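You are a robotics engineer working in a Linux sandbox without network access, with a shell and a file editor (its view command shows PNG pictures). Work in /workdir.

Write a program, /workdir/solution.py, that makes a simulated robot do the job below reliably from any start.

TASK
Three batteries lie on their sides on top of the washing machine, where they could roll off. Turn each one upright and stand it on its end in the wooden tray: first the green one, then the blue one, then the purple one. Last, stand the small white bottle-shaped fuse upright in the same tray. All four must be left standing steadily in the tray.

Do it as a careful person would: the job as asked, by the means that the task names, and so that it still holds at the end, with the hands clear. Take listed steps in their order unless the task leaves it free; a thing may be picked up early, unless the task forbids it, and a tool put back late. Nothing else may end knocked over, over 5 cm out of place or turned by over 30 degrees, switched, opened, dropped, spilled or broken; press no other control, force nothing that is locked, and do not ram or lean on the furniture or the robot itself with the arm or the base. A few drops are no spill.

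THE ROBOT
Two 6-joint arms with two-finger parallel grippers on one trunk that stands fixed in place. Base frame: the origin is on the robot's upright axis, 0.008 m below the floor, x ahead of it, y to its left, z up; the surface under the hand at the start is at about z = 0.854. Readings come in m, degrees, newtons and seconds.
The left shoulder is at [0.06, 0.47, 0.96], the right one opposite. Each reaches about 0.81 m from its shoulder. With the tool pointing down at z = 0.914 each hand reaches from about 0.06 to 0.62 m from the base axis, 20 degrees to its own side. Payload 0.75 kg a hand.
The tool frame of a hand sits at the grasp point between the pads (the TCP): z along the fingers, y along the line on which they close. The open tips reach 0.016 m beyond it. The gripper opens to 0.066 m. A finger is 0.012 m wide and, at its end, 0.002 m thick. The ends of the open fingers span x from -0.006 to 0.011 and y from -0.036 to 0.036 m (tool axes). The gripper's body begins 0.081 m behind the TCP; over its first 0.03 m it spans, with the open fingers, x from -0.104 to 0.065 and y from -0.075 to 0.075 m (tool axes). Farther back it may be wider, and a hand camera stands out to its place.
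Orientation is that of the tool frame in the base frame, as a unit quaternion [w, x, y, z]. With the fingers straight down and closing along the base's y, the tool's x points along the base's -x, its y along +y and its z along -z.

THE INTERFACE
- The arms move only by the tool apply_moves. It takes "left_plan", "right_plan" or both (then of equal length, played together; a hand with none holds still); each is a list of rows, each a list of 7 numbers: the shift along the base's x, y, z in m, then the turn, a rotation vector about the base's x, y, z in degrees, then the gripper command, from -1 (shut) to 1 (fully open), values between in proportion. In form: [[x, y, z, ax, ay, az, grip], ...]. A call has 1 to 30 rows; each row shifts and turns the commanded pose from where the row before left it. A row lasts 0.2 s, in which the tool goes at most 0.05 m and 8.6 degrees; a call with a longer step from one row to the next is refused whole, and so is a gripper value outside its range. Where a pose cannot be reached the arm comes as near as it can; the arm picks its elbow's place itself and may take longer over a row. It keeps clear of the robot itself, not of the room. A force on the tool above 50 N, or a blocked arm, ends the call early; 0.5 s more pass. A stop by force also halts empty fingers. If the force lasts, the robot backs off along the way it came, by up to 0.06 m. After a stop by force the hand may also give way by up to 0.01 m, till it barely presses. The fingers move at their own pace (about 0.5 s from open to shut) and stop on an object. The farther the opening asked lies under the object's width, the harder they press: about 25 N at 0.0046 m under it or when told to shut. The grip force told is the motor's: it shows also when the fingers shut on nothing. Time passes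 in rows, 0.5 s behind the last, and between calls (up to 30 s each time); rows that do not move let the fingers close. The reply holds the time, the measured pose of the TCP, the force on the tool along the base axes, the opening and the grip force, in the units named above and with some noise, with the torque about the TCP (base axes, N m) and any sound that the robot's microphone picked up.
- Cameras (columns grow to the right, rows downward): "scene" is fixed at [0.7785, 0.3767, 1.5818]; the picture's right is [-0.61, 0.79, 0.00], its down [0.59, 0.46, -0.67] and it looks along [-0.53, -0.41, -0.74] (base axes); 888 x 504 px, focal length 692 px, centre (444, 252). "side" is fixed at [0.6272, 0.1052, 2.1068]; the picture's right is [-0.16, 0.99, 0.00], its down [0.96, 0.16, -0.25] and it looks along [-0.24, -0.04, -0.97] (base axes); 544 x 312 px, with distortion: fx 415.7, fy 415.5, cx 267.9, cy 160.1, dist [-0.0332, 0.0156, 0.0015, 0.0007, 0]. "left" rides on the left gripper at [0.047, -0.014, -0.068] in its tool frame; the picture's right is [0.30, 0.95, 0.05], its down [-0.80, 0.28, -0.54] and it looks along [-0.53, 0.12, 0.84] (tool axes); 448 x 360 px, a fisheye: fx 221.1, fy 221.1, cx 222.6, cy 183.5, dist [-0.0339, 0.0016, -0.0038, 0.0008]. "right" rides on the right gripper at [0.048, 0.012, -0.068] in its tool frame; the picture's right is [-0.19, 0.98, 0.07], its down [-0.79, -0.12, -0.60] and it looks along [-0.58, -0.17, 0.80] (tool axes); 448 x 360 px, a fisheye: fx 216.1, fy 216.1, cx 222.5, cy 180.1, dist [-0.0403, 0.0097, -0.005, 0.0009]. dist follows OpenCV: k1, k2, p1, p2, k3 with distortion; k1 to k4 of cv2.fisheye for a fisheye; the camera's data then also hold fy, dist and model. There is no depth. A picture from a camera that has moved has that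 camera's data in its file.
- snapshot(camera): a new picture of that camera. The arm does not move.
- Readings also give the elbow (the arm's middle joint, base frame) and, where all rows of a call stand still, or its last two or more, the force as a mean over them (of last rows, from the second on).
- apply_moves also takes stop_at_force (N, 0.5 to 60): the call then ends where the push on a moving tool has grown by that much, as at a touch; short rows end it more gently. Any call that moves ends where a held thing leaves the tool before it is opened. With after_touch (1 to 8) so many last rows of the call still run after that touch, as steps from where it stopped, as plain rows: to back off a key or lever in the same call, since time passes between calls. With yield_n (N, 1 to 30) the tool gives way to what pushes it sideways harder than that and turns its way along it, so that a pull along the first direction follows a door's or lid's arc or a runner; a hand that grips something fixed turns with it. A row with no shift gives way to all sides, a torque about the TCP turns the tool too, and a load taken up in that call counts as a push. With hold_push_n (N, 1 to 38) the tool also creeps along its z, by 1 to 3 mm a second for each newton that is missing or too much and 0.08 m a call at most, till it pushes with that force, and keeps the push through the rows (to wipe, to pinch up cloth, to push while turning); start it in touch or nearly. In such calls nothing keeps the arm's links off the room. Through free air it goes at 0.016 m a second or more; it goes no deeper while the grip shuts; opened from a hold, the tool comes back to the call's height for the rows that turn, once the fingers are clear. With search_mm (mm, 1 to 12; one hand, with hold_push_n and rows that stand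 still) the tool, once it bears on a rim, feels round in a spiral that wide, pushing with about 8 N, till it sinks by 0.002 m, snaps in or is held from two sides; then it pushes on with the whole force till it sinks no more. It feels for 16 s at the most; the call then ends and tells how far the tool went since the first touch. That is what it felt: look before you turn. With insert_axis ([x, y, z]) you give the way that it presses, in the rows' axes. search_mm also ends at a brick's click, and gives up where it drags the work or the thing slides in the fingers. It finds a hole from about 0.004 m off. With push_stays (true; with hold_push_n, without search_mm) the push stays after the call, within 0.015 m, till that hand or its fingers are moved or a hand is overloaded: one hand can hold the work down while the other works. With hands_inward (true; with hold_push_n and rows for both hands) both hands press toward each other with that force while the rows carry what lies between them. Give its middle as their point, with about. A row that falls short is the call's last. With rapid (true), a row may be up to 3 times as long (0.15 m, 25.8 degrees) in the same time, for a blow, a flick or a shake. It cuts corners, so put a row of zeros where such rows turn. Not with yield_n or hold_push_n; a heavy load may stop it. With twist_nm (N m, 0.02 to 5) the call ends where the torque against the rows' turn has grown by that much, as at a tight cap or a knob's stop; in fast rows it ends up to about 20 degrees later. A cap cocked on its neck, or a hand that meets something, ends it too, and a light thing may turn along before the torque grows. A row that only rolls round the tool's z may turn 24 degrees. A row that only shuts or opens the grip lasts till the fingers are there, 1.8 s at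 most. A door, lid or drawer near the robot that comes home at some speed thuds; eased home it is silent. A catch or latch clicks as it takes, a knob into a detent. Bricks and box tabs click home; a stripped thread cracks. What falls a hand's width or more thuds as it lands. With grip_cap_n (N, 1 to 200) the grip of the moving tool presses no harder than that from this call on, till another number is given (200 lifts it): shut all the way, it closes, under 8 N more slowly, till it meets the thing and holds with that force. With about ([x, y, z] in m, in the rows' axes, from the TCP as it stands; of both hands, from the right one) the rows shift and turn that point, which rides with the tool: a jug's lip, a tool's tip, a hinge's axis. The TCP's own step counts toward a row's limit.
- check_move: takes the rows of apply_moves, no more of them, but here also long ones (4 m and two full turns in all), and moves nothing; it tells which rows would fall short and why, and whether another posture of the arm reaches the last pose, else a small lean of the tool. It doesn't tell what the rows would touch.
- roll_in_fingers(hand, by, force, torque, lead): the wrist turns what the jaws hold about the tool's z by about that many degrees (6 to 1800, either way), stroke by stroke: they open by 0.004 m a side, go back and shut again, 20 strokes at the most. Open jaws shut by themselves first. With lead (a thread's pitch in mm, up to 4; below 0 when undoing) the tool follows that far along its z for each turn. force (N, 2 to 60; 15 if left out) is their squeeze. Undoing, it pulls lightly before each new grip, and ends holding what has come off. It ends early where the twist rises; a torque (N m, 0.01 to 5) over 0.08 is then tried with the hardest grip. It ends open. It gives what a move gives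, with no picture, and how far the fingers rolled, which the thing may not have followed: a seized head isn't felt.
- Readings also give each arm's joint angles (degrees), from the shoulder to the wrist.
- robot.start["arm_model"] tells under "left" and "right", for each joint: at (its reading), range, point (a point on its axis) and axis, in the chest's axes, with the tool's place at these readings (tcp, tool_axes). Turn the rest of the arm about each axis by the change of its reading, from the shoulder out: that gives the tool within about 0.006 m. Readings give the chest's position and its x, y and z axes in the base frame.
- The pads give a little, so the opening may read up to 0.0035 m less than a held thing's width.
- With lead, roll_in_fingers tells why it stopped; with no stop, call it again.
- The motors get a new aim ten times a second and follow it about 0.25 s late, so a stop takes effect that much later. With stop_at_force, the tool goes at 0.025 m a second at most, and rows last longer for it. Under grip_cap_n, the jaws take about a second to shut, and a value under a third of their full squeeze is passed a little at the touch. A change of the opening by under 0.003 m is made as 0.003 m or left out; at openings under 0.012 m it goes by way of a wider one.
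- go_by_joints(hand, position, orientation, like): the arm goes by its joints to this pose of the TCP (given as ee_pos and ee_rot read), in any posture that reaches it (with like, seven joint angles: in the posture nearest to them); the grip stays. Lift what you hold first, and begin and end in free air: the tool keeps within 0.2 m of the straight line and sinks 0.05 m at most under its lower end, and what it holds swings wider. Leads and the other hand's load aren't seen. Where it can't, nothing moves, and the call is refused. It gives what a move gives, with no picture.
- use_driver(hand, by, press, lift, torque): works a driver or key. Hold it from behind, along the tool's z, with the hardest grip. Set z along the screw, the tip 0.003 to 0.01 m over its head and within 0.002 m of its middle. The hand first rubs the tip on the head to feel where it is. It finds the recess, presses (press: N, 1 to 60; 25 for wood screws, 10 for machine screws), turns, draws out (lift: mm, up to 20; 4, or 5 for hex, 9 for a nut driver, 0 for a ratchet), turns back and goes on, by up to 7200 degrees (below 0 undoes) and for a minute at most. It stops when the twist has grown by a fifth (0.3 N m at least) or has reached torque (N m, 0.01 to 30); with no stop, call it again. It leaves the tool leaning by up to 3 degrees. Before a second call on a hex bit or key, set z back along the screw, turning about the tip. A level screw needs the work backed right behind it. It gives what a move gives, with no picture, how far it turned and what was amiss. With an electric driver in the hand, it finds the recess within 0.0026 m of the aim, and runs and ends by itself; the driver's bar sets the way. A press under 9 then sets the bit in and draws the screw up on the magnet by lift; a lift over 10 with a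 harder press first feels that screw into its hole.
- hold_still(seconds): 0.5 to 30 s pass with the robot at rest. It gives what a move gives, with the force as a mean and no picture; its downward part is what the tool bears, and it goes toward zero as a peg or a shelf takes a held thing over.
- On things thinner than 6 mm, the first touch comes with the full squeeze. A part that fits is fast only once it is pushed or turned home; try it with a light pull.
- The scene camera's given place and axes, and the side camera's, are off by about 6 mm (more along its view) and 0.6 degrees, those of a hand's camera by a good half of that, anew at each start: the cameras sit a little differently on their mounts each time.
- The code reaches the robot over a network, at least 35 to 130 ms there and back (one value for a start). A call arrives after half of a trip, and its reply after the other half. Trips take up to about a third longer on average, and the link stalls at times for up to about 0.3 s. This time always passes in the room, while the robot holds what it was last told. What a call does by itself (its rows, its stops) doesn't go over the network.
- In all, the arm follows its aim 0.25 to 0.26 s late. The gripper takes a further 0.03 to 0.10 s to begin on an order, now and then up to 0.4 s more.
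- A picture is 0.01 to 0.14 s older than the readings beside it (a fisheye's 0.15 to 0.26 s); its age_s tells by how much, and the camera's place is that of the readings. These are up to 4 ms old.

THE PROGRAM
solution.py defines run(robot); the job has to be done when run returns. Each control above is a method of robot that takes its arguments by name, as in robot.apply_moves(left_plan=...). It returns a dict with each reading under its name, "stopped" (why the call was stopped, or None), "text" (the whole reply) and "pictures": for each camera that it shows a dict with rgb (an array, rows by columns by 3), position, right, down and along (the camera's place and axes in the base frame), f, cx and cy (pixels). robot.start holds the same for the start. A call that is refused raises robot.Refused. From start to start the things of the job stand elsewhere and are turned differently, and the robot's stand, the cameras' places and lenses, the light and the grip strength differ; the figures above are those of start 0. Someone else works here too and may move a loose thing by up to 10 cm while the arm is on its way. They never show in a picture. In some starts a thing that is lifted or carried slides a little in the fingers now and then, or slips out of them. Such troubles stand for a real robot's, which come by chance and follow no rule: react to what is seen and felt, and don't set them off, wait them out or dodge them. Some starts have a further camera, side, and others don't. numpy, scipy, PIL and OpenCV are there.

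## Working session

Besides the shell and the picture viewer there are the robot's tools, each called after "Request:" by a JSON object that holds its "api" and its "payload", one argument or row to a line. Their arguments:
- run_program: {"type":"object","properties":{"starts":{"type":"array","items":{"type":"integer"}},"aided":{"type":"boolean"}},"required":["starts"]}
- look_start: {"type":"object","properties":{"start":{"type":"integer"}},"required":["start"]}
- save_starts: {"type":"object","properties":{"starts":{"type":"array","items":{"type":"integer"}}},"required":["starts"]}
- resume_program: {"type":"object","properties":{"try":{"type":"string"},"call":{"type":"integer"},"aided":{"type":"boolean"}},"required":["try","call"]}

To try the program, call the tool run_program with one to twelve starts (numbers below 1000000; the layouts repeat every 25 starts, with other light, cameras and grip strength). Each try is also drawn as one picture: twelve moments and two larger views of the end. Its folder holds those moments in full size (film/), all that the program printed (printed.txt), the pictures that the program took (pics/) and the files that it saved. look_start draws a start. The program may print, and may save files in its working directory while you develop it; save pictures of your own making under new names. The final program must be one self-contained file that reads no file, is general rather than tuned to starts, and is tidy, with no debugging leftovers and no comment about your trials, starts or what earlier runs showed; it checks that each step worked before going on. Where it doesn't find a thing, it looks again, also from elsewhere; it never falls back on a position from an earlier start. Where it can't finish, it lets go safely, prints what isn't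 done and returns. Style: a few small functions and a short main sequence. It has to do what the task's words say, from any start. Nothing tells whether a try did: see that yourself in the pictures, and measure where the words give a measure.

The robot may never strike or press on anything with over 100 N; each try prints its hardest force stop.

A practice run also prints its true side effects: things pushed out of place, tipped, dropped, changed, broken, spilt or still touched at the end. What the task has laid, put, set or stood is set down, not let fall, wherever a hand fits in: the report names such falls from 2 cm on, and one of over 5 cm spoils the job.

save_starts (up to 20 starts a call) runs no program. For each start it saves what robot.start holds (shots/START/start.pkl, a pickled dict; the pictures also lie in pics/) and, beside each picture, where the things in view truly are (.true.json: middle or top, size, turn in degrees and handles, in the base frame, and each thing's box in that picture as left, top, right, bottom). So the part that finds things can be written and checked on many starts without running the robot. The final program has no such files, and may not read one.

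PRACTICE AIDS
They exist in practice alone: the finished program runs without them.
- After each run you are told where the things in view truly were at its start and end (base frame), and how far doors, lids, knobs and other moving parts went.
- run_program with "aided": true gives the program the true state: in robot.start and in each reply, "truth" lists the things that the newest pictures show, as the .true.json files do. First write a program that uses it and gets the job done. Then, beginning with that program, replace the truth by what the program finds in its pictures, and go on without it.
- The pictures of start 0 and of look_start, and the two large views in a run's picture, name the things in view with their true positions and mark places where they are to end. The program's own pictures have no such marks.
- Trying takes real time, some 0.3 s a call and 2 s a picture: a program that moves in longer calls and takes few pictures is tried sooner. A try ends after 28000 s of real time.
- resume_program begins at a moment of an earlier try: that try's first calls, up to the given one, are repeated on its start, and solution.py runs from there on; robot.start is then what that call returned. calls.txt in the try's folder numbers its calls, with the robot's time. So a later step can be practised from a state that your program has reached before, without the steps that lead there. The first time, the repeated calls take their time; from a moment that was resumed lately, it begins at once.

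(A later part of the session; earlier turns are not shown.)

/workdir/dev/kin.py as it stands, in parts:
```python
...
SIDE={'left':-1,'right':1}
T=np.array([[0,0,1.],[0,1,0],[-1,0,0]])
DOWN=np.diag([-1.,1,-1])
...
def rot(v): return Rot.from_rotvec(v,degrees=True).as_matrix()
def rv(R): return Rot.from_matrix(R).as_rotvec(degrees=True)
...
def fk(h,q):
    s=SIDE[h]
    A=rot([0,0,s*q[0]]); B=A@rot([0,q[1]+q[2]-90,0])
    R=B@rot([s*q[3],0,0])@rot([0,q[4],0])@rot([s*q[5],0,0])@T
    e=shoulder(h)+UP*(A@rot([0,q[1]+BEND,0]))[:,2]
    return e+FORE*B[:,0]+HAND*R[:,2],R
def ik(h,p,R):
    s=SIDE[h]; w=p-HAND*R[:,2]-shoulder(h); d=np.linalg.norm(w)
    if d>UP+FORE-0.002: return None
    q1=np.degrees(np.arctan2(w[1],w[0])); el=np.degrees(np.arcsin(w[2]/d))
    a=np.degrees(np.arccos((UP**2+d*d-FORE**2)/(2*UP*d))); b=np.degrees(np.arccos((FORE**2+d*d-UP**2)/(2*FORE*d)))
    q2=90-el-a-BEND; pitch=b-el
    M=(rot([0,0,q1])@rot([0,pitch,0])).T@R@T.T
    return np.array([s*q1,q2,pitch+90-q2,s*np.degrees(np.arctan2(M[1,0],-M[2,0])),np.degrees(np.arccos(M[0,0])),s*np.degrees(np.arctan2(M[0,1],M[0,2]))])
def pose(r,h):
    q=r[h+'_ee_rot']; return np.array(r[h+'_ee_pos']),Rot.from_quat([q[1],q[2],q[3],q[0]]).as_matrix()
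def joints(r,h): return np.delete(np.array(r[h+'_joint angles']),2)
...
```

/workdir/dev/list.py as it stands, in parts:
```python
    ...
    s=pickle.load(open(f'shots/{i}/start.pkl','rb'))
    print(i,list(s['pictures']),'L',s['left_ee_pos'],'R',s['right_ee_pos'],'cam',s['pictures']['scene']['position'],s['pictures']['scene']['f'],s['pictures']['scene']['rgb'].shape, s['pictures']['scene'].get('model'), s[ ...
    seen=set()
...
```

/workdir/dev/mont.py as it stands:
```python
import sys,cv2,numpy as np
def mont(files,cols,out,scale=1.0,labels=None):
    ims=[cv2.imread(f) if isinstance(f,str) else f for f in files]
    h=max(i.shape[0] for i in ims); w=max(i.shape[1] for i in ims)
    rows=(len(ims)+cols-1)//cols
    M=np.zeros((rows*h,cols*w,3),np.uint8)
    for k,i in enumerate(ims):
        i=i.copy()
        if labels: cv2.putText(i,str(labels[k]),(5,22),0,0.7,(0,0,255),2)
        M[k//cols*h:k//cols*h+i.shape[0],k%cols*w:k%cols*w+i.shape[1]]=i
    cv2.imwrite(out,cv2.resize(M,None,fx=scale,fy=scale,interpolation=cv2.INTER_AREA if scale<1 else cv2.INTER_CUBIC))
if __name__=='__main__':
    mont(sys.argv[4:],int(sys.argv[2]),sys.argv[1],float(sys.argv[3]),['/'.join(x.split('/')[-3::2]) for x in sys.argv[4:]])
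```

View /workdir/pics/a.png

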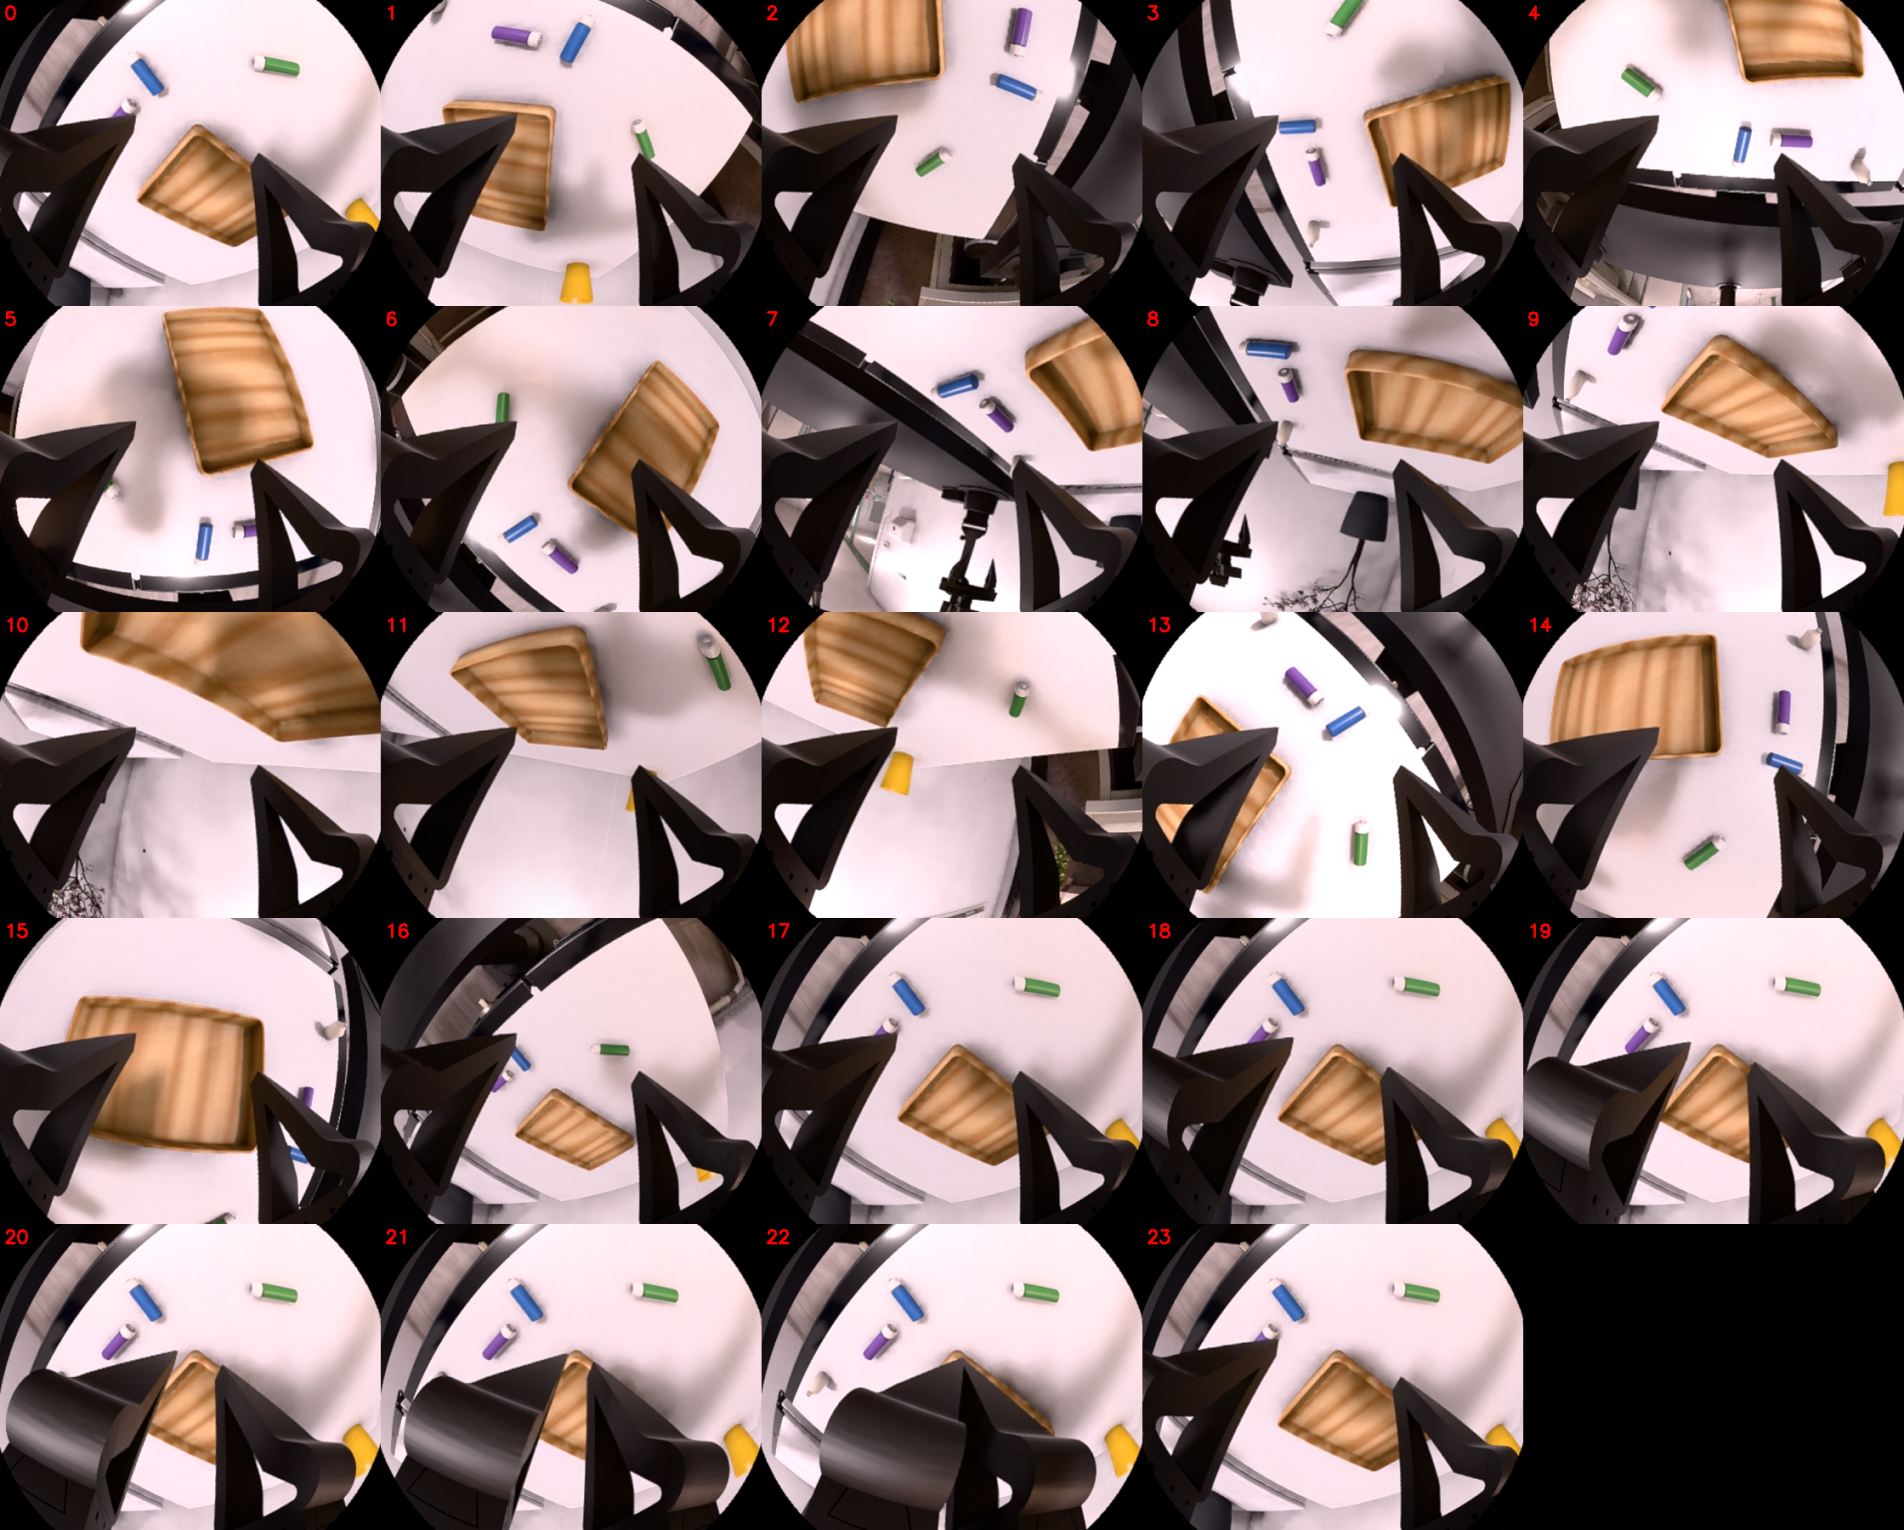

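View /workdir/pics/b.png

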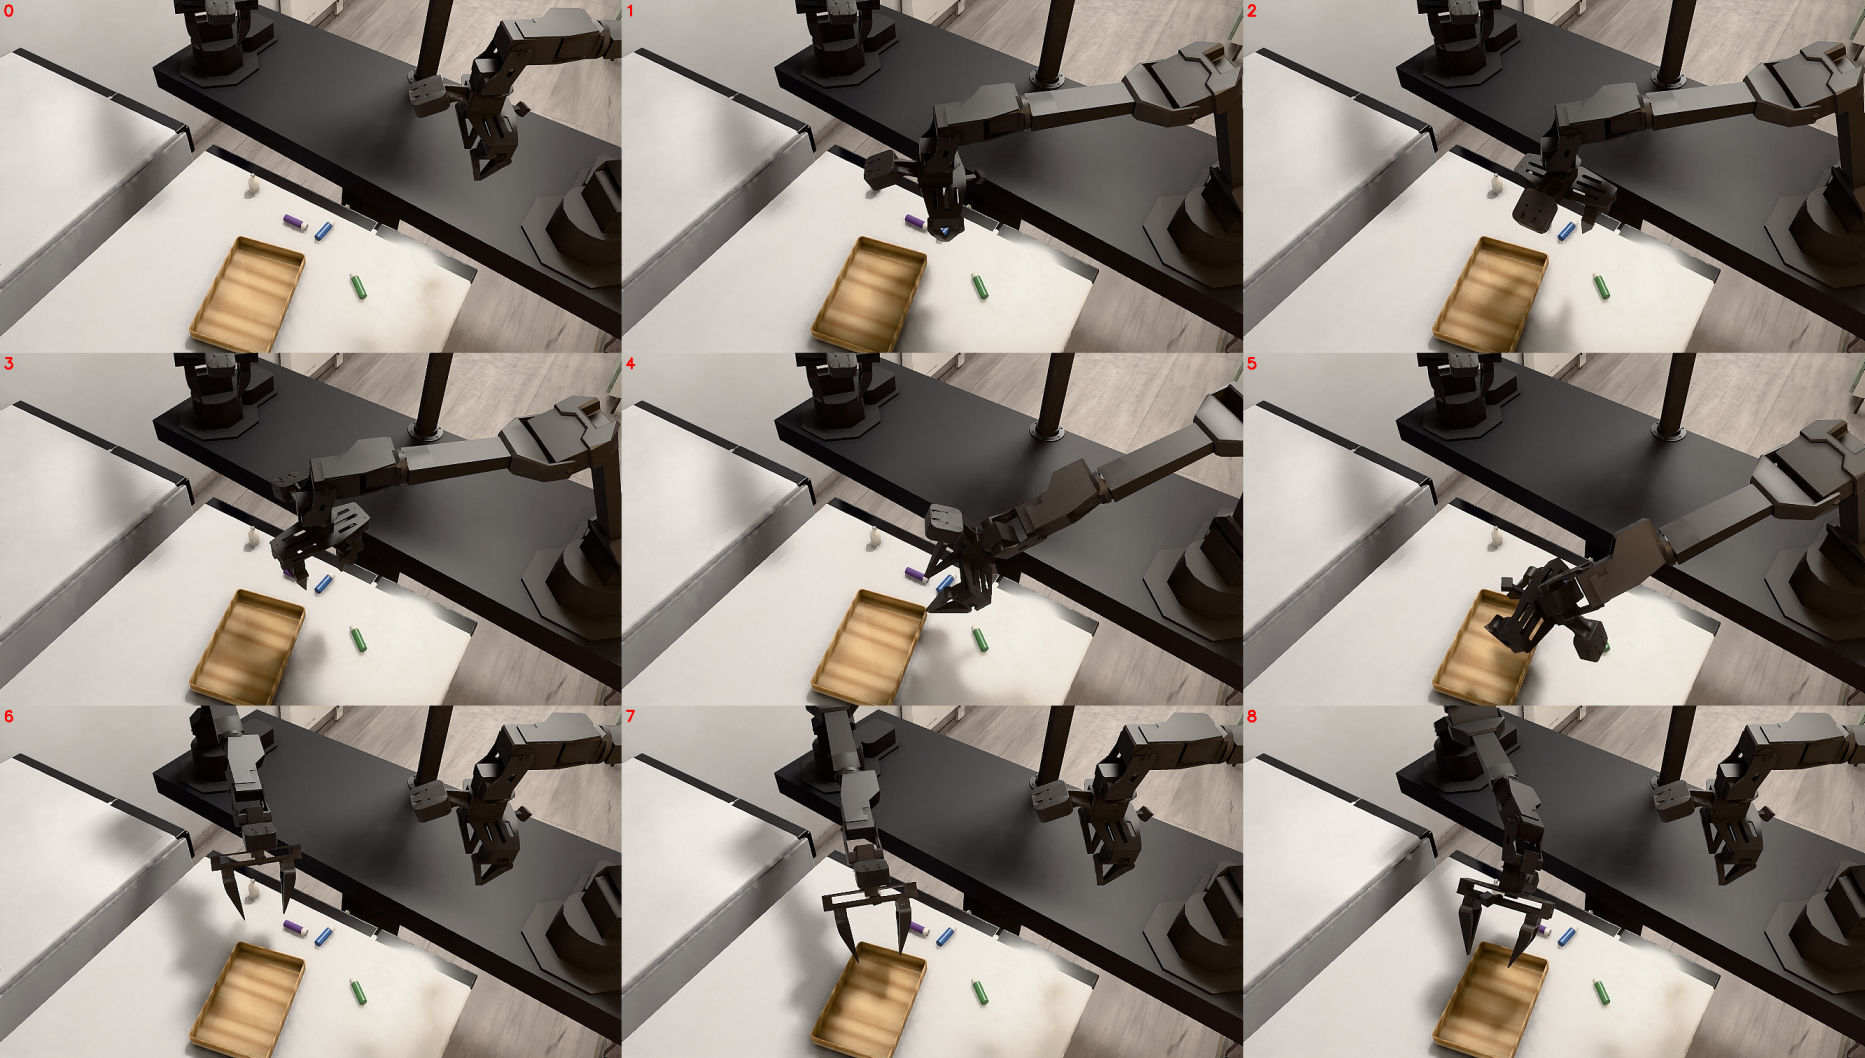

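```bash
cd /workdir; cat > dev/e2.py <<'E'
import sys; sys.path.insert(0,'/workdir/dev')
from kin import *
np.set_printoptions(precision=2,suppress=True,linewidth=200,formatter={'float':lambda x:'%6.2f'%x})
L=pickle.load(open('runs/003_start0/log.pkl','rb'))
prev={h:joints(L[0][4],h) for h in SIDE}
n=0
for k,h,p,R,r in L:
    if k!='move': continue
    qc=ik(h,p,R); q=ik(h,*pose(r,h)); d=q-prev[h]; prev[h]=q
    if h=='left' or np.abs(d).max()>3: print(h[0],'err',q-qc,'moved',np.clip(d,-9,9))
S=[e for e in L if e[0]=='snap']
print(S[2][4]['truth'][:3])
E
python3 dev/e2.py
```

```text
l err [ -0.77   1.04  -1.41   0.81   1.00  -0.67] moved [  0.27  -9.00   9.00   0.71   0.31  -9.00]
r err [ -0.53   1.04  -1.42   1.02   0.91  -0.43] moved [ -1.89  -9.00   9.00   0.82  -5.67  -9.00]
l err [ -0.25  -0.47   0.66   0.64   0.16  -0.46] moved [ -4.19   9.00  -9.00  -0.17  -5.03  -2.50]
l err [ -0.11  -0.50   0.69  -0.07  -0.10  -0.29] moved [  0.14  -0.03   0.02  -0.71  -0.26   9.00]
l err [  0.31   0.09  -0.18  -1.10   1.17   0.18] moved [  0.43   0.59  -0.86  -1.03   1.27   9.00]
l err [ -0.52   0.20  -0.45   1.01   1.32  -0.41] moved [ -0.84   0.10  -0.27   2.11   0.14  -9.00]
l err [ -0.00   1.10  -1.93  -0.24   2.92   0.44] moved [  0.52   0.91  -1.48  -1.25   1.61  -9.00]
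l err [ -0.03   2.32  -1.62   1.26   2.77  -1.15] moved [  6.62  -9.00   9.00  -9.00  -9.00   9.00]
l err [ -0.47   0.28  -0.90   1.17   1.54  -1.40] moved [  3.15   9.00  -9.00  -2.41   9.00   9.00]
l err [ -0.12   3.01  -1.69  -0.04   2.27   0.92] moved [ -9.00   1.47   3.45   9.00   3.68  -9.00]
l err [ -0.56   2.03  -0.58   0.02   1.72   0.05] moved [ -2.51  -9.00   9.00   9.00  -9.00   9.00]
l err [ -0.72   1.27   0.07   3.75   0.91  -3.85] moved [  9.00  -9.00   9.00  -9.00  -9.00   9.00]
l err [ -0.14  -0.45   1.03   2.62   0.42  -2.38] moved [ -0.62   9.00  -9.00   2.53  -0.16  -2.42]
l err [ -0.29   0.96   0.85  -0.15  -0.95  -0.41] moved [  9.00  -9.00   9.00  -9.00   9.00   9.00]
l err [  0.23  -0.93   1.69  -0.89  -0.11  -0.12] moved [  4.77   9.00  -9.00   9.00   9.00   9.00]
l err [  0.10   0.96   1.19  -0.70  -0.55   0.37] moved [ -9.00   2.01  -2.76   9.00   0.47  -9.00]
l err [  0.21   1.45  -0.31  -1.71   0.73   1.56] moved [  0.27  -9.00   9.00  -0.41  -9.00   9.00]
l err [  0.44  -0.83   0.86  -2.59   0.62   2.44] moved [ -1.71   9.00  -9.00   8.95  -8.61   0.78]
l err [ -0.64   0.81  -0.03   1.11   0.52  -0.29] moved [  9.00  -9.00   9.00  -9.00   9.00  -9.00]
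l err [ -0.56  -1.27   1.82   1.07  -0.37  -0.31] moved [  1.71   9.00  -9.00  -0.04   0.12   1.62]
l err [ -0.52  -1.30   1.88   0.81  -0.41  -0.24] moved [  0.05  -0.03   0.05  -0.26  -0.04   0.07]
l err [ -0.52  -1.30   1.88   0.81  -0.41  -0.24] moved [  0.00   0.00   0.00   0.00   0.00   0.00]
l err [ -0.52  -1.30   1.88   0.81  -0.41  -0.24] moved [  0.00   0.00   0.00   0.00   0.00   0.00]
l err [ -0.52  -1.30   1.88   0.81  -0.41  -0.24] moved [  0.00   0.00   0.00   0.00   0.00   0.00]
l err [ -0.52  -1.30   1.88   0.81  -0.41  -0.24] moved [  0.00   0.00   0.00   0.00   0.00   0.00]
l err [ -0.51  -1.28   1.85   0.81  -0.40  -0.23] moved [  0.01   0.02  -0.03   0.00   0.01   0.01]
l err [ -0.34  -1.40   1.99   0.81  -0.42  -0.05] moved [  0.01   0.20  -0.39  -0.00   0.19   0.01]
l err [ -0.30  -1.34   1.93   0.81  -0.43  -0.02] moved [ -0.14   0.38  -0.59  -0.00   0.21  -0.13]
l err [ -0.33  -1.36   1.85   0.77  -0.44  -0.04] moved [ -0.19   0.30  -0.61  -0.04   0.21  -0.18]
l err [ -0.50  -1.04   1.32   0.77  -0.22  -0.20] moved [  0.00   0.00   0.00   0.00   0.00   0.00]
l err [ -0.63  -0.75   0.97   0.81  -0.06  -0.34] moved [  0.03  -0.03   0.18   0.04  -0.05   0.03]
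l err [ -0.62  -0.38   0.73   0.79   0.07  -0.49] moved [  0.17   0.05   0.28  -0.02  -0.08   0.02]
l err [ -0.51  -0.09   0.60   0.78   0.17  -0.38] moved [  0.28  -0.02   0.38  -0.02  -0.11   0.28]
l err [ -0.50  -0.14   0.73   0.82   0.18  -0.38] moved [  0.01  -0.01   0.45   0.04  -0.34  -0.00]
l err [ -0.52  -0.13   0.52   0.82   0.38  -0.40] moved [ -0.02   0.05   0.10  -0.00  -0.16  -0.02]
l err [ -0.44  -0.15   0.60   0.82   0.33  -0.32] moved [  0.08   0.03   0.38   0.00  -0.41   0.08]
l err [ -0.44  -0.18   0.81   0.82   0.15  -0.33] moved [  0.00   0.01   0.52   0.00  -0.53  -0.01]
l err [ -0.44  -0.15   1.14   0.82  -0.21  -0.34] moved [ -0.01  -0.02   0.03  -0.00  -0.01  -0.01]
l err [ -0.44  -0.15   1.50   0.80  -0.32  -0.33] moved [  0.00  -0.04   0.05  -0.02   0.25   0.01]
l err [ -0.41  -0.08   1.78   0.74  -0.51  -0.29] moved [  0.03   0.02  -0.03  -0.06   0.16   0.03]
l err [ -0.44  -0.06   1.73   0.78  -0.38  -0.32] moved [ -0.03  -0.02  -0.37   0.04   0.49  -0.02]
l err [ -0.68   0.66  -1.23   0.81   1.20  -0.47] moved [  4.30  -9.00   9.00   0.03   5.97   2.38]
r err [  0.63  -0.39  -0.19  -2.34   1.20   1.97] moved [ -6.83   9.00  -9.00   9.00  -9.00   9.00]
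r err [ -0.18   1.02   0.78   0.06  -0.54  -0.05] moved [  9.00   3.23   2.20  -9.00   1.03  -9.00]
r err [ -0.41   1.71  -0.12   3.12   0.37  -3.13] moved [ -9.00  -9.00   9.00   9.00  -9.00  -9.00]
r err [ -0.14  -0.61   0.89   3.29   0.38  -3.37] moved [ -3.08   9.00  -9.00   5.46  -3.33  -7.41]
r err [ -0.50  -0.05   0.31   2.54   0.05  -2.70] moved [  0.02   9.00  -9.00  -0.77   9.00   0.78]
r err [ -0.27   2.88  -1.97  -0.09   2.09   1.02] moved [ -8.79  -9.00   9.00   9.00   9.00  -9.00]
r err [ -0.39   5.07  -9.99   1.26   5.40   3.99] moved [  0.34   9.00  -9.00  -2.87   9.00  -9.00]
r err [ -0.18   3.99  -4.32   1.28   4.51  -1.64] moved [  9.00  -9.00   9.00  -9.00  -9.00  -9.00]
r err [  0.10   1.54  -3.89   1.86   4.47  -2.34] moved [ -4.38   9.00  -9.00  -2.62  -9.00  -9.00]
r err [ -0.12   2.15  -1.30   0.64   0.76  -0.27] moved [ -1.93  -9.00   9.00   9.00   9.00   9.00]
r err [ -0.79   0.94  -1.51   1.07   0.95  -0.58] moved [ -2.91  -9.00   9.00   0.14  -1.84  -4.42]
[{'name': 'rechargeable cell', 'centre': [0.406, 0.194, 0.861], 'size': [0.014, 0.049, 0.014], 'yaw': -34.0, 'tilt': 0, 'foot_top_z': [0.854, 0.868]}, {'name': 'peg tray', 'top': [0.528, 0.064, 0.858], 'size': [0.114, 0.174], 'yaw': -71.0}, {'name': 'rechargeable cell', 'centre': [0.346, 0.083, 0.861], 'size': [0.014, 0.049, 0.014], 'yaw': -90.0, 'tilt': 0, 'foot_top_z': [0.854, 0.868]}]
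```

```bash
cd /workdir; cat > dev/vis0.py <<'E'
import sys; sys.path.insert(0,'/workdir/dev')
from kin import *
import cv2, json
from scipy import ndimage as ndi
from scipy.optimize import least_squares
class View:
    def __init__(s,d):
        s.rgb=d['rgb']; s.c=np.array(d['position'],float)
        u,_,v=np.linalg.svd(np.array([d['right'],d['down'],d['along']]).T); s.R=u@v
        s.K=np.array([[d['f'],0,d['cx']-0.5],[0,d.get('fy',d['f']),d['cy']-0.5],[0,0,1]]); s.D=np.array(d.get('dist',[0]*5),float); s.fish=d.get('model')=='fisheye'
    def pix(s,P,c=None,R=None):
        Q=((np.atleast_2d(P)-(s.c if c is None else c))@(s.R if R is None else R))
        if s.fish:
            r=np.hypot(Q[:,0],Q[:,1])+1e-12; t=np.arctan2(r,Q[:,2]); t=t*(1+sum(k*t**(2*i+2) for i,k in enumerate(s.D)))
            return Q[:,:2]*(t/r)[:,None]*np.diag(s.K)[:2]+s.K[:2,2]
        return cv2.projectPoints(Q,np.zeros(3),np.zeros(3),s.K,s.D)[0][:,0]
    def rays(s,uv):
        uv=np.asarray(uv,float).reshape(-1,1,2)
        n=(cv2.fisheye.undistortPoints if s.fish else cv2.undistortPoints)(uv,s.K,s.D)[:,0]
        d=np.c_[n,np.ones(len(n))]; return d/np.linalg.norm(d,axis=1)[:,None]
def unit(v): return v/np.linalg.norm(v,axis=-1,keepdims=True)
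def frame(a):
    u=unit(np.cross(a,[0.31,0.77,0.56])); return np.array([u,np.cross(a,u),a]).T
def outline_gap(V,c,D,ax=None):
    F=frame(unit(V.mean(0)-c) if ax is None else ax); Q=(V-c)@F
    H=Q[cv2.convexHull((Q[:,:2]/Q[:,2:]).astype(np.float32),returnPoints=False)[:,0]]
    N=unit(np.cross(np.roll(H,-1,0),H)); return (D@F@N.T).max(1)
ang=np.linspace(0,2*np.pi,24,endpoint=False)
def lathe(p,a,prof):
    return p+np.vstack([np.c_[r*np.cos(ang),r*np.sin(ang),0*ang+z] for z,r in prof])@frame(a).T
def tray_pts(c,yaw,rad=0.01,taper=0,hw=0.065,hl=0.095,H=0.025):
    t=np.concatenate([np.linspace(0,90,6)+90*k for k in range(4)]); t=np.radians(t)
    sx=np.repeat([1,-1,-1,1],6); sy=np.repeat([1,1,-1,-1],6)
    P=np.vstack([np.c_[sx*(hw-rad)+(rad-k)*np.cos(t),sy*(hl-rad)+(rad-k)*np.sin(t),0*t+z] for z,k in((0,taper),(H,0))])
    return c+P@rot([0,0,yaw]).T
E
cat > dev/e3.py <<'E'
from vis0 import *
from mont import mont
np.set_printoptions(precision=2,suppress=True,linewidth=200,formatter={'float':lambda x:'%6.1f'%x})
L=pickle.load(open('runs/003_start0/log.pkl','rb'))
tr=json.load(open('shots/0/pics/000_scene.true.json'))['things']
cells=[(np.array(t['centre']),rot([0,0,t['yaw']])@[0,-1,0]) for t in tr if 'cell' in t['name']]
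def edges(v):
    im=v.rgb.astype(np.float32); g=im.min(2); w=np.median(im[g>np.percentile(g,75)],0); im=im/w
    hsv=cv2.cvtColor(im,cv2.COLOR_RGB2HSV); h,s,val=hsv.transpose(2,0,1)
    dark=ndi.binary_dilation(ndi.binary_opening((val<0.3)&(s*val<0.08),iterations=1),iterations=4)
    out=[]
    for lo,hi in((85,160),(190,240),(255,310),(15,55)):
        m=(h>lo)&(h<hi)&(s>0.3)&(s*val>0.1); lab,n=ndi.label(ndi.binary_closing(m,iterations=2))
        if n==0: out.append(np.zeros((0,2))); continue
        m=lab==1+np.argmax(np.bincount(lab.ravel())[1:])
        big=cv2.resize(cv2.GaussianBlur(m.astype(np.float32),(0,0),0.7),None,fx=4,fy=4)>0.45
        cs=cv2.findContours(big.astype(np.uint8),cv2.RETR_EXTERNAL,cv2.CHAIN_APPROX_NONE)[0]
        if m.sum()<60: out.append(np.zeros((0,2))); continue
        c=(max(cs,key=len)[::6,0]+0.5)/4-0.5; i=np.round(c).astype(int).clip(0,[447,359])
        out.append(c[~dark[i[:,1],i[:,0]]&(c.min(1)>4)&(c[:,0]<443)&(c[:,1]<355)])
    return out
data=[];last=None
for k,h,p,R,r in L:
    if k=='move': last=r
    if k=='snap' and h in r['pictures']:
        v=View(r['pictures'][h]); E=edges(v); data.append((h,last,v,E,[v.rays(e) if len(e) else None for e in E]))
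def solve(shape,verbose=False):
    bodies=[lathe(p,a,[(-0.0245,shape[5]),(shape[6],shape[5])]) for p,a in cells]+[tray_pts(np.array([0.528,0.064,0.854]),-71,*shape[:5])]
    res=[];ims=[]
    for h,r,v,E,D in data:
        p,R=pose(r,h)
        def cam(x): Q=rot(x[3:]); return p+x[:3]/1000+Q@(v.c-p),Q@v.R
        def f(x):
            c,Rc=cam(x); return np.concatenate([outline_gap(B,c,d@Rc.T,np.array([0,0,-1.]))*220 for B,d in zip(bodies,D) if d is not None]+[x*0.02])
        x=least_squares(f,np.zeros(6),loss='soft_l1').x; s=least_squares(f,x,loss='cauchy'); x=s.x; res.append(s.fun)
        if verbose:
            q=ik(h,p,R); qt=ik(h,p+x[:3]/1000,rot(x[3:])@R)
            print(h[0],'q',q,'w',x,'tool',R.T@x[:3],R.T@x[3:],'dq',qt-q if qt is not None else None,'%.2f'%np.median(abs(s.fun)))
            im=v.rgb[...,::-1].copy()
            for B in bodies:
                for u in v.pix(B,*cam(x)): cv2.circle(im,tuple(np.round(u).astype(int)),0,(0,0,255))
                for u in v.pix(B): cv2.circle(im,tuple(np.round(u).astype(int)),0,(255,0,0))
            ims.append(im)
    if verbose: mont(ims[:12:2],3,'pics/a.png',1.4)
    return np.concatenate(res)
sh=np.array([0.01,0.001,0.065,0.095,0.025,0.0072,0.014])
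data=data[:18]+data[24:-6]
s=least_squares(lambda x:solve(x/1000),sh*1000,loss='cauchy',diff_step=1e-2,max_nfev=6); print(s.x)
solve(s.x/1000,True)
E
time python3 dev/e3.py
```

```text
[   8.2    0.8   64.6   94.0   22.2    6.2   12.1]
l q [  46.4   28.1   66.8    0.6   85.4   -1.8] w [  -0.4   -0.8   -3.6   -0.8   -1.2   -2.9] tool [  -0.3   -0.8    3.7] [  -0.4   -1.4    2.9] dq [   0.2   -1.0    2.3   -0.3   -2.8   -2.7] 0.20
l q [  46.5   28.1   66.9   -0.1   85.1   58.4] w [  -1.7   -0.7   -3.8   -0.8   -1.4   -3.1] tool [   1.8   -0.3    3.8] [   1.1   -1.2    3.1] dq [   0.4   -1.3    2.8   -0.4   -3.1   -2.7] 0.27
l q [  47.0   28.7   66.0   -1.1   86.4  138.8] w [   0.6   -3.9   -1.0    0.2   -0.3   -3.1] tool [   3.9   -0.4    0.9] [   0.4   -0.2    3.1] dq [   0.4    0.6   -0.9   -0.4    0.1   -2.6] 0.30
l q [  46.1   28.8   65.7    1.0   86.5  -61.8] w [   1.1   -1.5   -2.5   -0.6   -0.6   -3.1] tool [  -1.0    1.6    2.5] [  -0.8   -0.3    3.1] dq [   0.1   -0.2    0.8   -0.1   -1.4   -3.0] 0.27
l q [  46.6   29.7   64.3   -0.2   88.1 -140.9] w [   3.4   -4.6   -0.6    0.5    0.3   -3.3] tool [   4.0    4.1    0.4] [   0.6   -0.3    3.3] dq [   0.2    1.8   -3.0   -0.3    1.7   -3.1] 0.32
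l q [  53.3   19.3   90.0  -30.9   52.7 -119.5] w [  -0.2   -4.5   -1.0    1.5   -0.6   -3.3] tool [  -0.2    4.6    0.9] [  -0.4    0.5    3.6] dq [   0.4    0.4   -0.2   -0.4   -0.5   -3.0] 0.36
l q [  56.4   35.9   60.2  -33.4   91.0  -80.3] w [   2.0   -3.2   -0.6    1.2    1.0   -3.2] tool [  -0.8    3.7    0.1] [  -0.5    0.1    3.5] dq [   0.1    0.5   -0.8   -0.2   -0.2   -3.6] 0.33
l q [  32.1   37.4   63.7   38.2   94.7 -107.4] w [   0.9   -1.6   -4.4   -1.8   -1.4   -1.6] tool [   2.5    2.1    3.4] [  -0.7   -0.0    2.8] dq [   0.0    0.1    0.7    0.2   -1.2   -3.2] 0.21
l q [  29.6   21.7   91.4   49.5   57.6  -87.3] w [   0.8    0.5   -3.8   -0.2   -2.8   -1.5] tool [   3.0    0.9    2.4] [  -0.9    0.1    3.0] dq [   0.1   -0.1    1.0    0.3   -1.5   -3.7] 0.22
l q [  42.1   10.6  107.5   15.3   19.6  -18.5] w [  -0.5   -0.4   -0.7    1.1   -2.5   -2.1] tool [   0.5   -0.6    0.5] [  -0.5   -0.8    3.3] dq [   0.3   -0.2    0.8   -0.8   -1.6   -2.5] 0.24
l q [  41.4   32.4   80.0   17.8   19.5  -20.9] w [  -1.0   -0.6   -1.7    1.3   -3.0   -1.6] tool [   1.4   -1.1    0.9] [  -0.8   -1.0    3.4] dq [   0.4   -0.2    1.3   -1.2   -2.4   -2.0] 0.17
l q [  56.7   17.9   97.1  -49.8   47.7   81.7] w [  -3.5   -5.1   -2.5    2.3   -0.7   -2.7] tool [   3.9   -5.4   -0.4] [   0.2   -0.6    3.5] dq [   0.9    0.5    0.1   -1.3   -0.0   -1.7] 0.28
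l q [  61.5   32.1   69.4  -39.6   90.0  106.9] w [  -0.9   -3.9   -2.1    1.1    0.9   -2.5] tool [   3.8   -2.4   -0.5] [   0.5   -0.1    2.8] dq [   0.4    0.4   -0.2   -0.1   -0.4   -2.4] 0.30
l q [  33.8   34.1   66.6   33.1   90.5   73.8] w [   0.6   -2.8   -0.9   -0.7   -1.5   -2.3] tool [   0.7   -2.5    1.5] [  -0.1   -0.7    2.7] dq [   0.5    0.4   -0.8   -0.6   -0.0   -2.1] 0.32
l q [  34.1   20.5   88.1   32.7   56.2  111.8] w [  -0.0   -1.8   -1.4    0.3   -2.5   -2.2] tool [   0.7    0.1    2.2] [   0.9   -0.3    3.2] dq [   0.5   -0.1    0.4   -0.7   -1.2   -2.4] 0.28
l q [  32.3   31.2   76.6   41.6   47.6  112.6] w [   1.2   -0.6   -1.6    0.6   -2.2   -1.6] tool [  -0.5   -1.0    1.7] [   0.6   -0.1    2.8] dq [   0.2    0.1    0.1   -0.4   -0.8   -2.5] 0.25
l q [  44.4    8.1   88.5    1.1   84.7   -3.3] w [   1.5    0.4   -0.2   -0.5   -0.5   -3.3] tool [  -0.7    1.4    0.2] [  -0.1   -0.6    3.3] dq [  -0.2   -0.3    0.4   -0.1   -0.8   -3.5] 0.36
l q [  46.1   27.3   68.0    1.1   84.8   -1.7] w [  -0.3   -0.6   -4.3   -1.0   -1.3   -2.9] tool [  -0.2   -0.6    4.3] [  -0.3   -1.6    3.0] dq [   0.2   -1.1    2.6   -0.3   -3.1   -2.8] 0.23
r q [  44.0   31.1   68.1   26.3   58.4  126.5] w [  -5.1    6.7   -8.2   -2.8   -4.1    1.7] tool [   1.0   -5.3   10.4] [  -2.6   -2.7   -3.7] dq [   2.3    0.3    0.2   -5.2   -1.8    0.9] 0.27
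r q [  63.0   34.3   70.3  -45.0   59.4   77.6] w [  -7.5   18.5    8.0   -1.2   -5.1    4.2] tool [  -1.2   18.8  -10.5] [  -1.8   -5.1   -4.0] dq [   2.5    0.6   -0.1   -6.0   -1.4    1.2] 0.26
r q [  51.8   23.8   88.2   -3.9   25.3    6.2] w [  -9.8   15.1    1.1   -1.2   -4.5    3.3] tool [  -4.2   17.4    2.7] [   0.8   -2.0   -5.3] dq [   2.5    0.5   -0.0   -6.9   -2.1    2.8] 0.40
r q [  48.7   36.4   72.3    1.5   21.9   -1.2] w [ -12.4   14.7   -0.6   -1.1   -4.6    3.2] tool [  -1.3   19.0    2.7] [   0.3   -2.1   -5.3] dq [   2.2    0.1    1.0   -5.7   -3.3    1.5] 0.21
r q [  48.7   49.1   49.4    0.8   31.9   -0.4] w [ -14.7   14.2   -0.2   -1.7   -5.1    2.4] tool [  -0.4   20.4    1.0] [   1.4   -2.1   -5.3] dq [   2.6   -0.6    2.4   -6.9   -3.6    2.3] 0.17
r q [  39.9   33.4   72.3   44.3   55.6  -72.2] w [  -8.4    7.7  -11.9   -3.0   -3.7    1.8] tool [   2.6    7.3   14.5] [   1.5    3.3   -3.6] dq [   2.4    0.2    0.4   -4.7   -2.4    0.6] 0.32
r q [  40.3   58.0   21.3   41.5  104.5  -87.9] w [  -4.8    8.8  -14.2   -3.2   -3.3   -0.2] tool [   2.0   -3.7   16.9] [   0.1    4.6    0.4] dq [   2.2   -0.2    1.2   -4.9   -2.1    0.3] 0.29
r q [  59.8   37.6   60.3  -29.5   66.7 -119.8] w [  -5.2   15.3    5.5   -1.4   -4.8    2.8] tool [   0.5  -15.5   -7.2] [  -0.3    4.7   -3.2] dq [   2.5    0.9   -0.8   -5.3   -0.8    1.0] 0.35
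r q [  55.4   47.4   46.9  -32.1   54.6 -130.7] w [  -9.2   15.6    4.1   -1.0   -4.5    2.7] tool [  -0.0  -17.5   -6.1] [   0.1    4.1   -3.5] dq [   2.2   -0.0    1.2   -5.5   -2.4    1.9] 0.43
r q [  53.5   25.1   64.5    0.6   92.1    5.3] w [   3.0    3.9   -5.4   -1.0   -5.2    1.8] tool [  -5.0    0.3    5.3] [   4.6   -2.8   -1.7] dq [   2.0   -0.7    2.3   -4.8   -3.8    0.3] 0.24
real	0m46.219s
user	0m46.737s
sys	0m0.267s
```

```bash
cd /workdir; cat > dev/e4.py <<'E'
from vis0 import *
from mont import mont
L=pickle.load(open('runs/003_start0/log.pkl','rb'))
S=[e for e in L if e[0]=='snap']
l=[e[4]['pictures']['left']['rgb'][...,::-1] for e in S if 'left' in e[4]['pictures']]
r=[e[4]['pictures']['right']['rgb'][...,::-1] for e in S if 'right' in e[4]['pictures']]
def z(im,x,y,w=112,h=90): return cv2.resize(im[y:y+h,x:x+w],(448,360),interpolation=cv2.INTER_CUBIC)
mont([z(l[0],270,30),z(l[2],250,10,150,120),z(l[11],336,10),z(l[15],336,90),z(l[9],150,20,150,120),z(l[10],70,110),z(l[10],270,160),z(l[21],170,130,150,120),r[0],r[2],r[5],r[7]],4,'pics/a.png')
E
python3 dev/e4.py
cat > dev/e5.py <<'E'
from vis0 import *
np.set_printoptions(precision=2,suppress=True,linewidth=200,formatter={'float':lambda x:'%6.2f'%x})
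L=pickle.load(open('runs/003_start0/log.pkl','rb'))
def jac(h,q):
    p,R=fk(h,q); J=[]
    for d in np.eye(6)*0.01:
        p2,R2=fk(h,q+d); J.append(np.r_[(p2-p)/np.radians(0.01),rv(R2@R.T)/0.01])
    return np.array(J).T
for hand in SIDE:
    M=[(p,R,r) for k,h,p,R,r in L if k=='move' and h==hand]
    p0,R0=pose(L[0][4],hand)
    Q=np.array([ik(hand,*pose(r,hand)) for p,R,r in M]); TAU=np.array([jac(hand,q).T@np.r_[r[hand+'_mean force'],r[hand+'_moment']] for q,(p,R,r) in zip(Q,M)])
    def E(x):
        return np.array([q-ik(hand,p+x[:3]/1000,R@R0.T@DOWN) for q,(p,R,r) in zip(Q,M) if q[2]>35])
    ok=Q[:,2]>35
    s=least_squares(lambda x:((E(x)-TAU[ok]*x[3:])[:,:3]).ravel(),np.r_[0,0,0,np.ones(6)*0.2],loss='soft_l1',f_scale=0.1); print(hand,s.x)
    for e,t,d in list(zip(E(s.x),TAU[ok],np.diff(Q,axis=0,prepend=Q[:1])[ok]))[:(42 if hand=='left' else 11)]: print(e,t,np.clip(d,-1,1)[:3])
E
python3 dev/e5.py
```

```text
left [  1.26   1.56  -2.67   0.01  -0.10   0.12   0.20   0.20   0.20]
[  0.02   1.42  -2.24   0.36   1.91   0.02] [ -0.16  -0.29  -4.42  -0.09  -2.97  -0.05] [  0.00   0.00   0.00]
[  0.17  -0.11  -0.44   0.17   1.35  -0.11] [  0.34   2.18   6.11   0.07   3.89   0.05] [ -1.00   1.00  -1.00]
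[  0.06   0.01  -0.66   0.08   1.37  -0.25] [ -0.06  -0.87   0.30  -0.14   0.91  -0.02] [  0.14  -0.03   0.02]
[  0.28   0.07  -0.65  -0.45   1.63  -0.03] [ -0.32   2.21   6.06  -0.20   3.83   0.02] [  0.43   0.59  -0.86]
[ -0.04   0.06  -0.73   0.39   1.55   0.01] [  0.08   0.79   3.55   0.03   2.56   0.02] [ -0.84   0.10  -0.27]
[  0.20   0.60  -1.60  -0.17   2.46   0.52] [ -0.27   0.20   1.84   0.03   1.64   0.06] [  0.52   0.91  -1.00]
[  0.20   1.93  -1.38   1.00   2.40  -0.98] [  1.36   0.40  -4.99  -0.44  -3.35   0.04] [  1.00  -1.00   1.00]
[ -0.09   0.04  -0.82   0.67   1.52  -1.29] [ -2.66   1.57   5.60   0.78   4.26  -0.04] [  1.00   1.00  -1.00]
[  0.18   2.38  -1.31  -0.26   1.70   1.18] [ -3.23  -0.02  -5.32   0.43  -4.78   0.05] [ -1.00   1.00   1.00]
[ -0.08   1.54  -0.60  -0.83   1.26   1.08] [ -2.72   1.03  -4.33   0.51  -3.32  -0.10] [ -1.00  -1.00   1.00]
[ -0.16   1.13  -0.54   0.17   1.85  -0.11] [ -0.92   1.34  -3.89   0.09  -1.95   0.04] [  1.00  -1.00   1.00]
[  0.29  -0.57   0.45  -0.81   1.26   1.10] [  1.27  -0.02   4.34  -0.15   2.55  -0.09] [ -0.62   1.00  -1.00]
[ -0.02   1.11  -0.18   0.96   0.31  -1.58] [  1.64   1.21  -4.13  -0.61  -3.31   0.04] [  1.00  -1.00   1.00]
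[  0.26  -0.65   0.48  -0.30   0.93  -0.80] [ -2.91   0.82   4.95   0.61   3.69   0.00] [  1.00   1.00  -1.00]
[  0.23   1.28   0.30  -0.37   0.43   0.68] [ -2.49  -0.24  -5.62   0.52  -4.70   0.04] [ -1.00   1.00  -1.00]
[  0.20   1.41  -0.60  -1.12   1.28   1.26] [ -2.21   0.40  -4.91   0.49  -3.47   0.05] [  0.27  -1.00   1.00]
[  0.45  -0.90   0.68  -1.95   1.07   2.03] [  2.47   0.71   4.90  -0.69   3.68  -0.12] [ -1.00   1.00  -1.00]
[ -0.11   1.08  -0.91   0.62   1.55   0.18] [ -0.29  -0.20  -4.86   0.02  -3.71   0.02] [  1.00  -1.00   1.00]
[ -0.14  -0.91   0.72   0.59   0.82   0.05] [ -0.17   2.19   6.06  -0.00   3.77   0.00] [  1.00   1.00  -1.00]
[ -0.10  -0.94   0.77   0.34   0.78   0.12] [ -0.10   2.09   5.99   0.02   3.88  -0.06] [  0.05  -0.03   0.05]
[ -0.10  -0.94   0.77   0.34   0.78   0.12] [ -0.10   2.19   6.07  -0.18   3.82  -0.03] [  0.00   0.00   0.00]
[ -0.10  -0.94   0.77   0.34   0.78   0.12] [ -0.09   2.12   6.15  -0.16   3.91  -0.01] [  0.00   0.00   0.00]
[ -0.10  -0.94   0.77   0.34   0.78   0.12] [ -0.08   2.21   6.15  -0.15   3.88  -0.04] [  0.00   0.00   0.00]
[ -0.10  -0.94   0.77   0.34   0.78   0.12] [ -0.08   2.22   6.13  -0.14   3.87  -0.02] [  0.00   0.00   0.00]
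[ -0.09  -0.93   0.74   0.34   0.79   0.12] [ -0.00   2.17   6.12  -0.13   3.88  -0.04] [  0.01   0.02  -0.03]
[  0.08  -1.04   0.88   0.34   0.77   0.30] [  0.08   2.20   6.38  -0.10   4.05  -0.03] [  0.01   0.20  -0.39]
[  0.11  -0.97   0.81   0.34   0.77   0.33] [  0.35   2.21   6.30   0.06   4.03   0.04] [ -0.14   0.38  -0.59]
[  0.09  -0.99   0.73   0.29   0.76   0.31] [  0.37   2.21   6.42   0.08   4.16   0.04] [ -0.19   0.30  -0.61]
[ -0.08  -0.68   0.20   0.29   0.97   0.15] [  0.04  -0.85  -0.09  -0.05   0.45   0.04] [  0.00   0.00   0.00]
[ -0.21  -0.39  -0.14   0.34   1.14   0.01] [ -0.35  -2.41  -3.52  -0.20  -1.54  -0.00] [  0.03  -0.03   0.18]
[ -0.20  -0.02  -0.38   0.32   1.27  -0.14] [ -0.29  -2.40  -3.85  -0.13  -1.88  -0.06] [  0.17   0.05   0.28]
[ -0.09   0.26  -0.50   0.30   1.36  -0.02] [ -0.25  -2.14  -4.31  -0.15  -2.34  -0.01] [  0.28  -0.02   0.38]
[ -0.08   0.21  -0.36   0.35   1.37  -0.02] [ -0.24  -1.86  -4.17  -0.16  -2.36  -0.03] [  0.01  -0.01   0.45]
[ -0.10   0.22  -0.56   0.35   1.57  -0.04] [ -0.37  -2.08  -4.28  -0.19  -2.31  -0.03] [ -0.02   0.05   0.10]
[ -0.02   0.19  -0.48   0.35   1.51   0.04] [ -0.15  -2.26  -4.40  -0.08  -2.32  -0.02] [  0.08   0.03   0.38]
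[ -0.01   0.15  -0.26   0.35   1.33   0.04] [ -0.11  -2.01  -4.35  -0.12  -2.39  -0.06] [  0.00   0.01   0.52]
[ -0.02   0.19   0.07   0.35   0.97   0.03] [ -0.16  -0.32  -1.37  -0.16  -1.12  -0.03] [ -0.01  -0.02   0.03]
[ -0.02   0.20   0.42   0.33   0.87   0.03] [ -0.23   2.30   3.46  -0.17   1.48  -0.00] [  0.00  -0.04   0.05]
[  0.01   0.27   0.69   0.27   0.67   0.06] [  0.05   2.52   3.11  -0.06   1.09  -0.03] [  0.03   0.02  -0.03]
[ -0.02   0.29   0.63   0.31   0.82   0.04] [  0.18   3.09   4.48  -0.04   1.93  -0.00] [ -0.03  -0.02  -0.37]
[  0.11   1.04  -2.06   0.36   2.12   0.22] [ -0.21  -0.13  -4.15  -0.14  -2.89  -0.05] [  1.00  -1.00   1.00]
right [  5.56   5.01  -4.77   0.07   0.26   0.12   0.20   0.20   0.20]
[  0.08   0.00  -1.44   0.57   2.54   0.19] [  0.31  -0.17  -3.89   0.20  -2.81   0.03] [  0.00   0.00   0.00]
[  0.39  -2.21   2.22  -1.20   0.83   0.93] [  1.54   1.04   4.86  -0.51   3.89  -0.10] [ -1.00   1.00  -1.00]
[  0.08  -0.35   1.95   0.63   0.34  -0.29] [  1.82   0.31  -3.77  -0.41  -3.09   0.09] [  1.00   1.00   1.00]
[ -0.05   0.24   1.00   1.71   1.40  -1.62] [  1.01   1.17  -4.06   0.00  -2.27  -0.08] [ -1.00  -1.00   1.00]
[  0.13  -2.31   2.71   1.49   0.85  -1.51] [  0.70  -0.25   3.77  -0.03   2.55  -0.09] [ -1.00   1.00  -1.00]
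[ -0.25  -2.24   3.26   1.31  -0.12  -1.49] [ -0.02   1.42   4.90   0.07   3.22   0.06] [  0.02   1.00  -1.00]
[ -0.06   0.93   0.17  -0.89   1.54   1.54] [ -1.93   1.08  -4.19   0.46  -4.15  -0.01] [ -1.00  -1.00   1.00]
[  0.11   1.65  -0.95   0.61   3.09  -0.63] [  1.77  -0.41  -5.55  -0.39  -4.65   0.08] [  1.00  -1.00   1.00]
[  0.23  -1.47   1.11   0.71   2.17  -0.67] [ -1.73   1.07   4.81   0.25   4.65  -0.04] [ -1.00   1.00  -1.00]
[  0.22   0.97  -0.35   0.24   1.60   0.07] [  0.26  -0.13  -4.76   0.02  -4.40  -0.04] [ -1.00  -1.00   1.00]
[  0.00   0.86  -0.18   0.66   1.83  -0.13] [  0.29   1.46  -1.52   0.06  -2.46   0.04] [ -0.22  -0.11   0.17]
```

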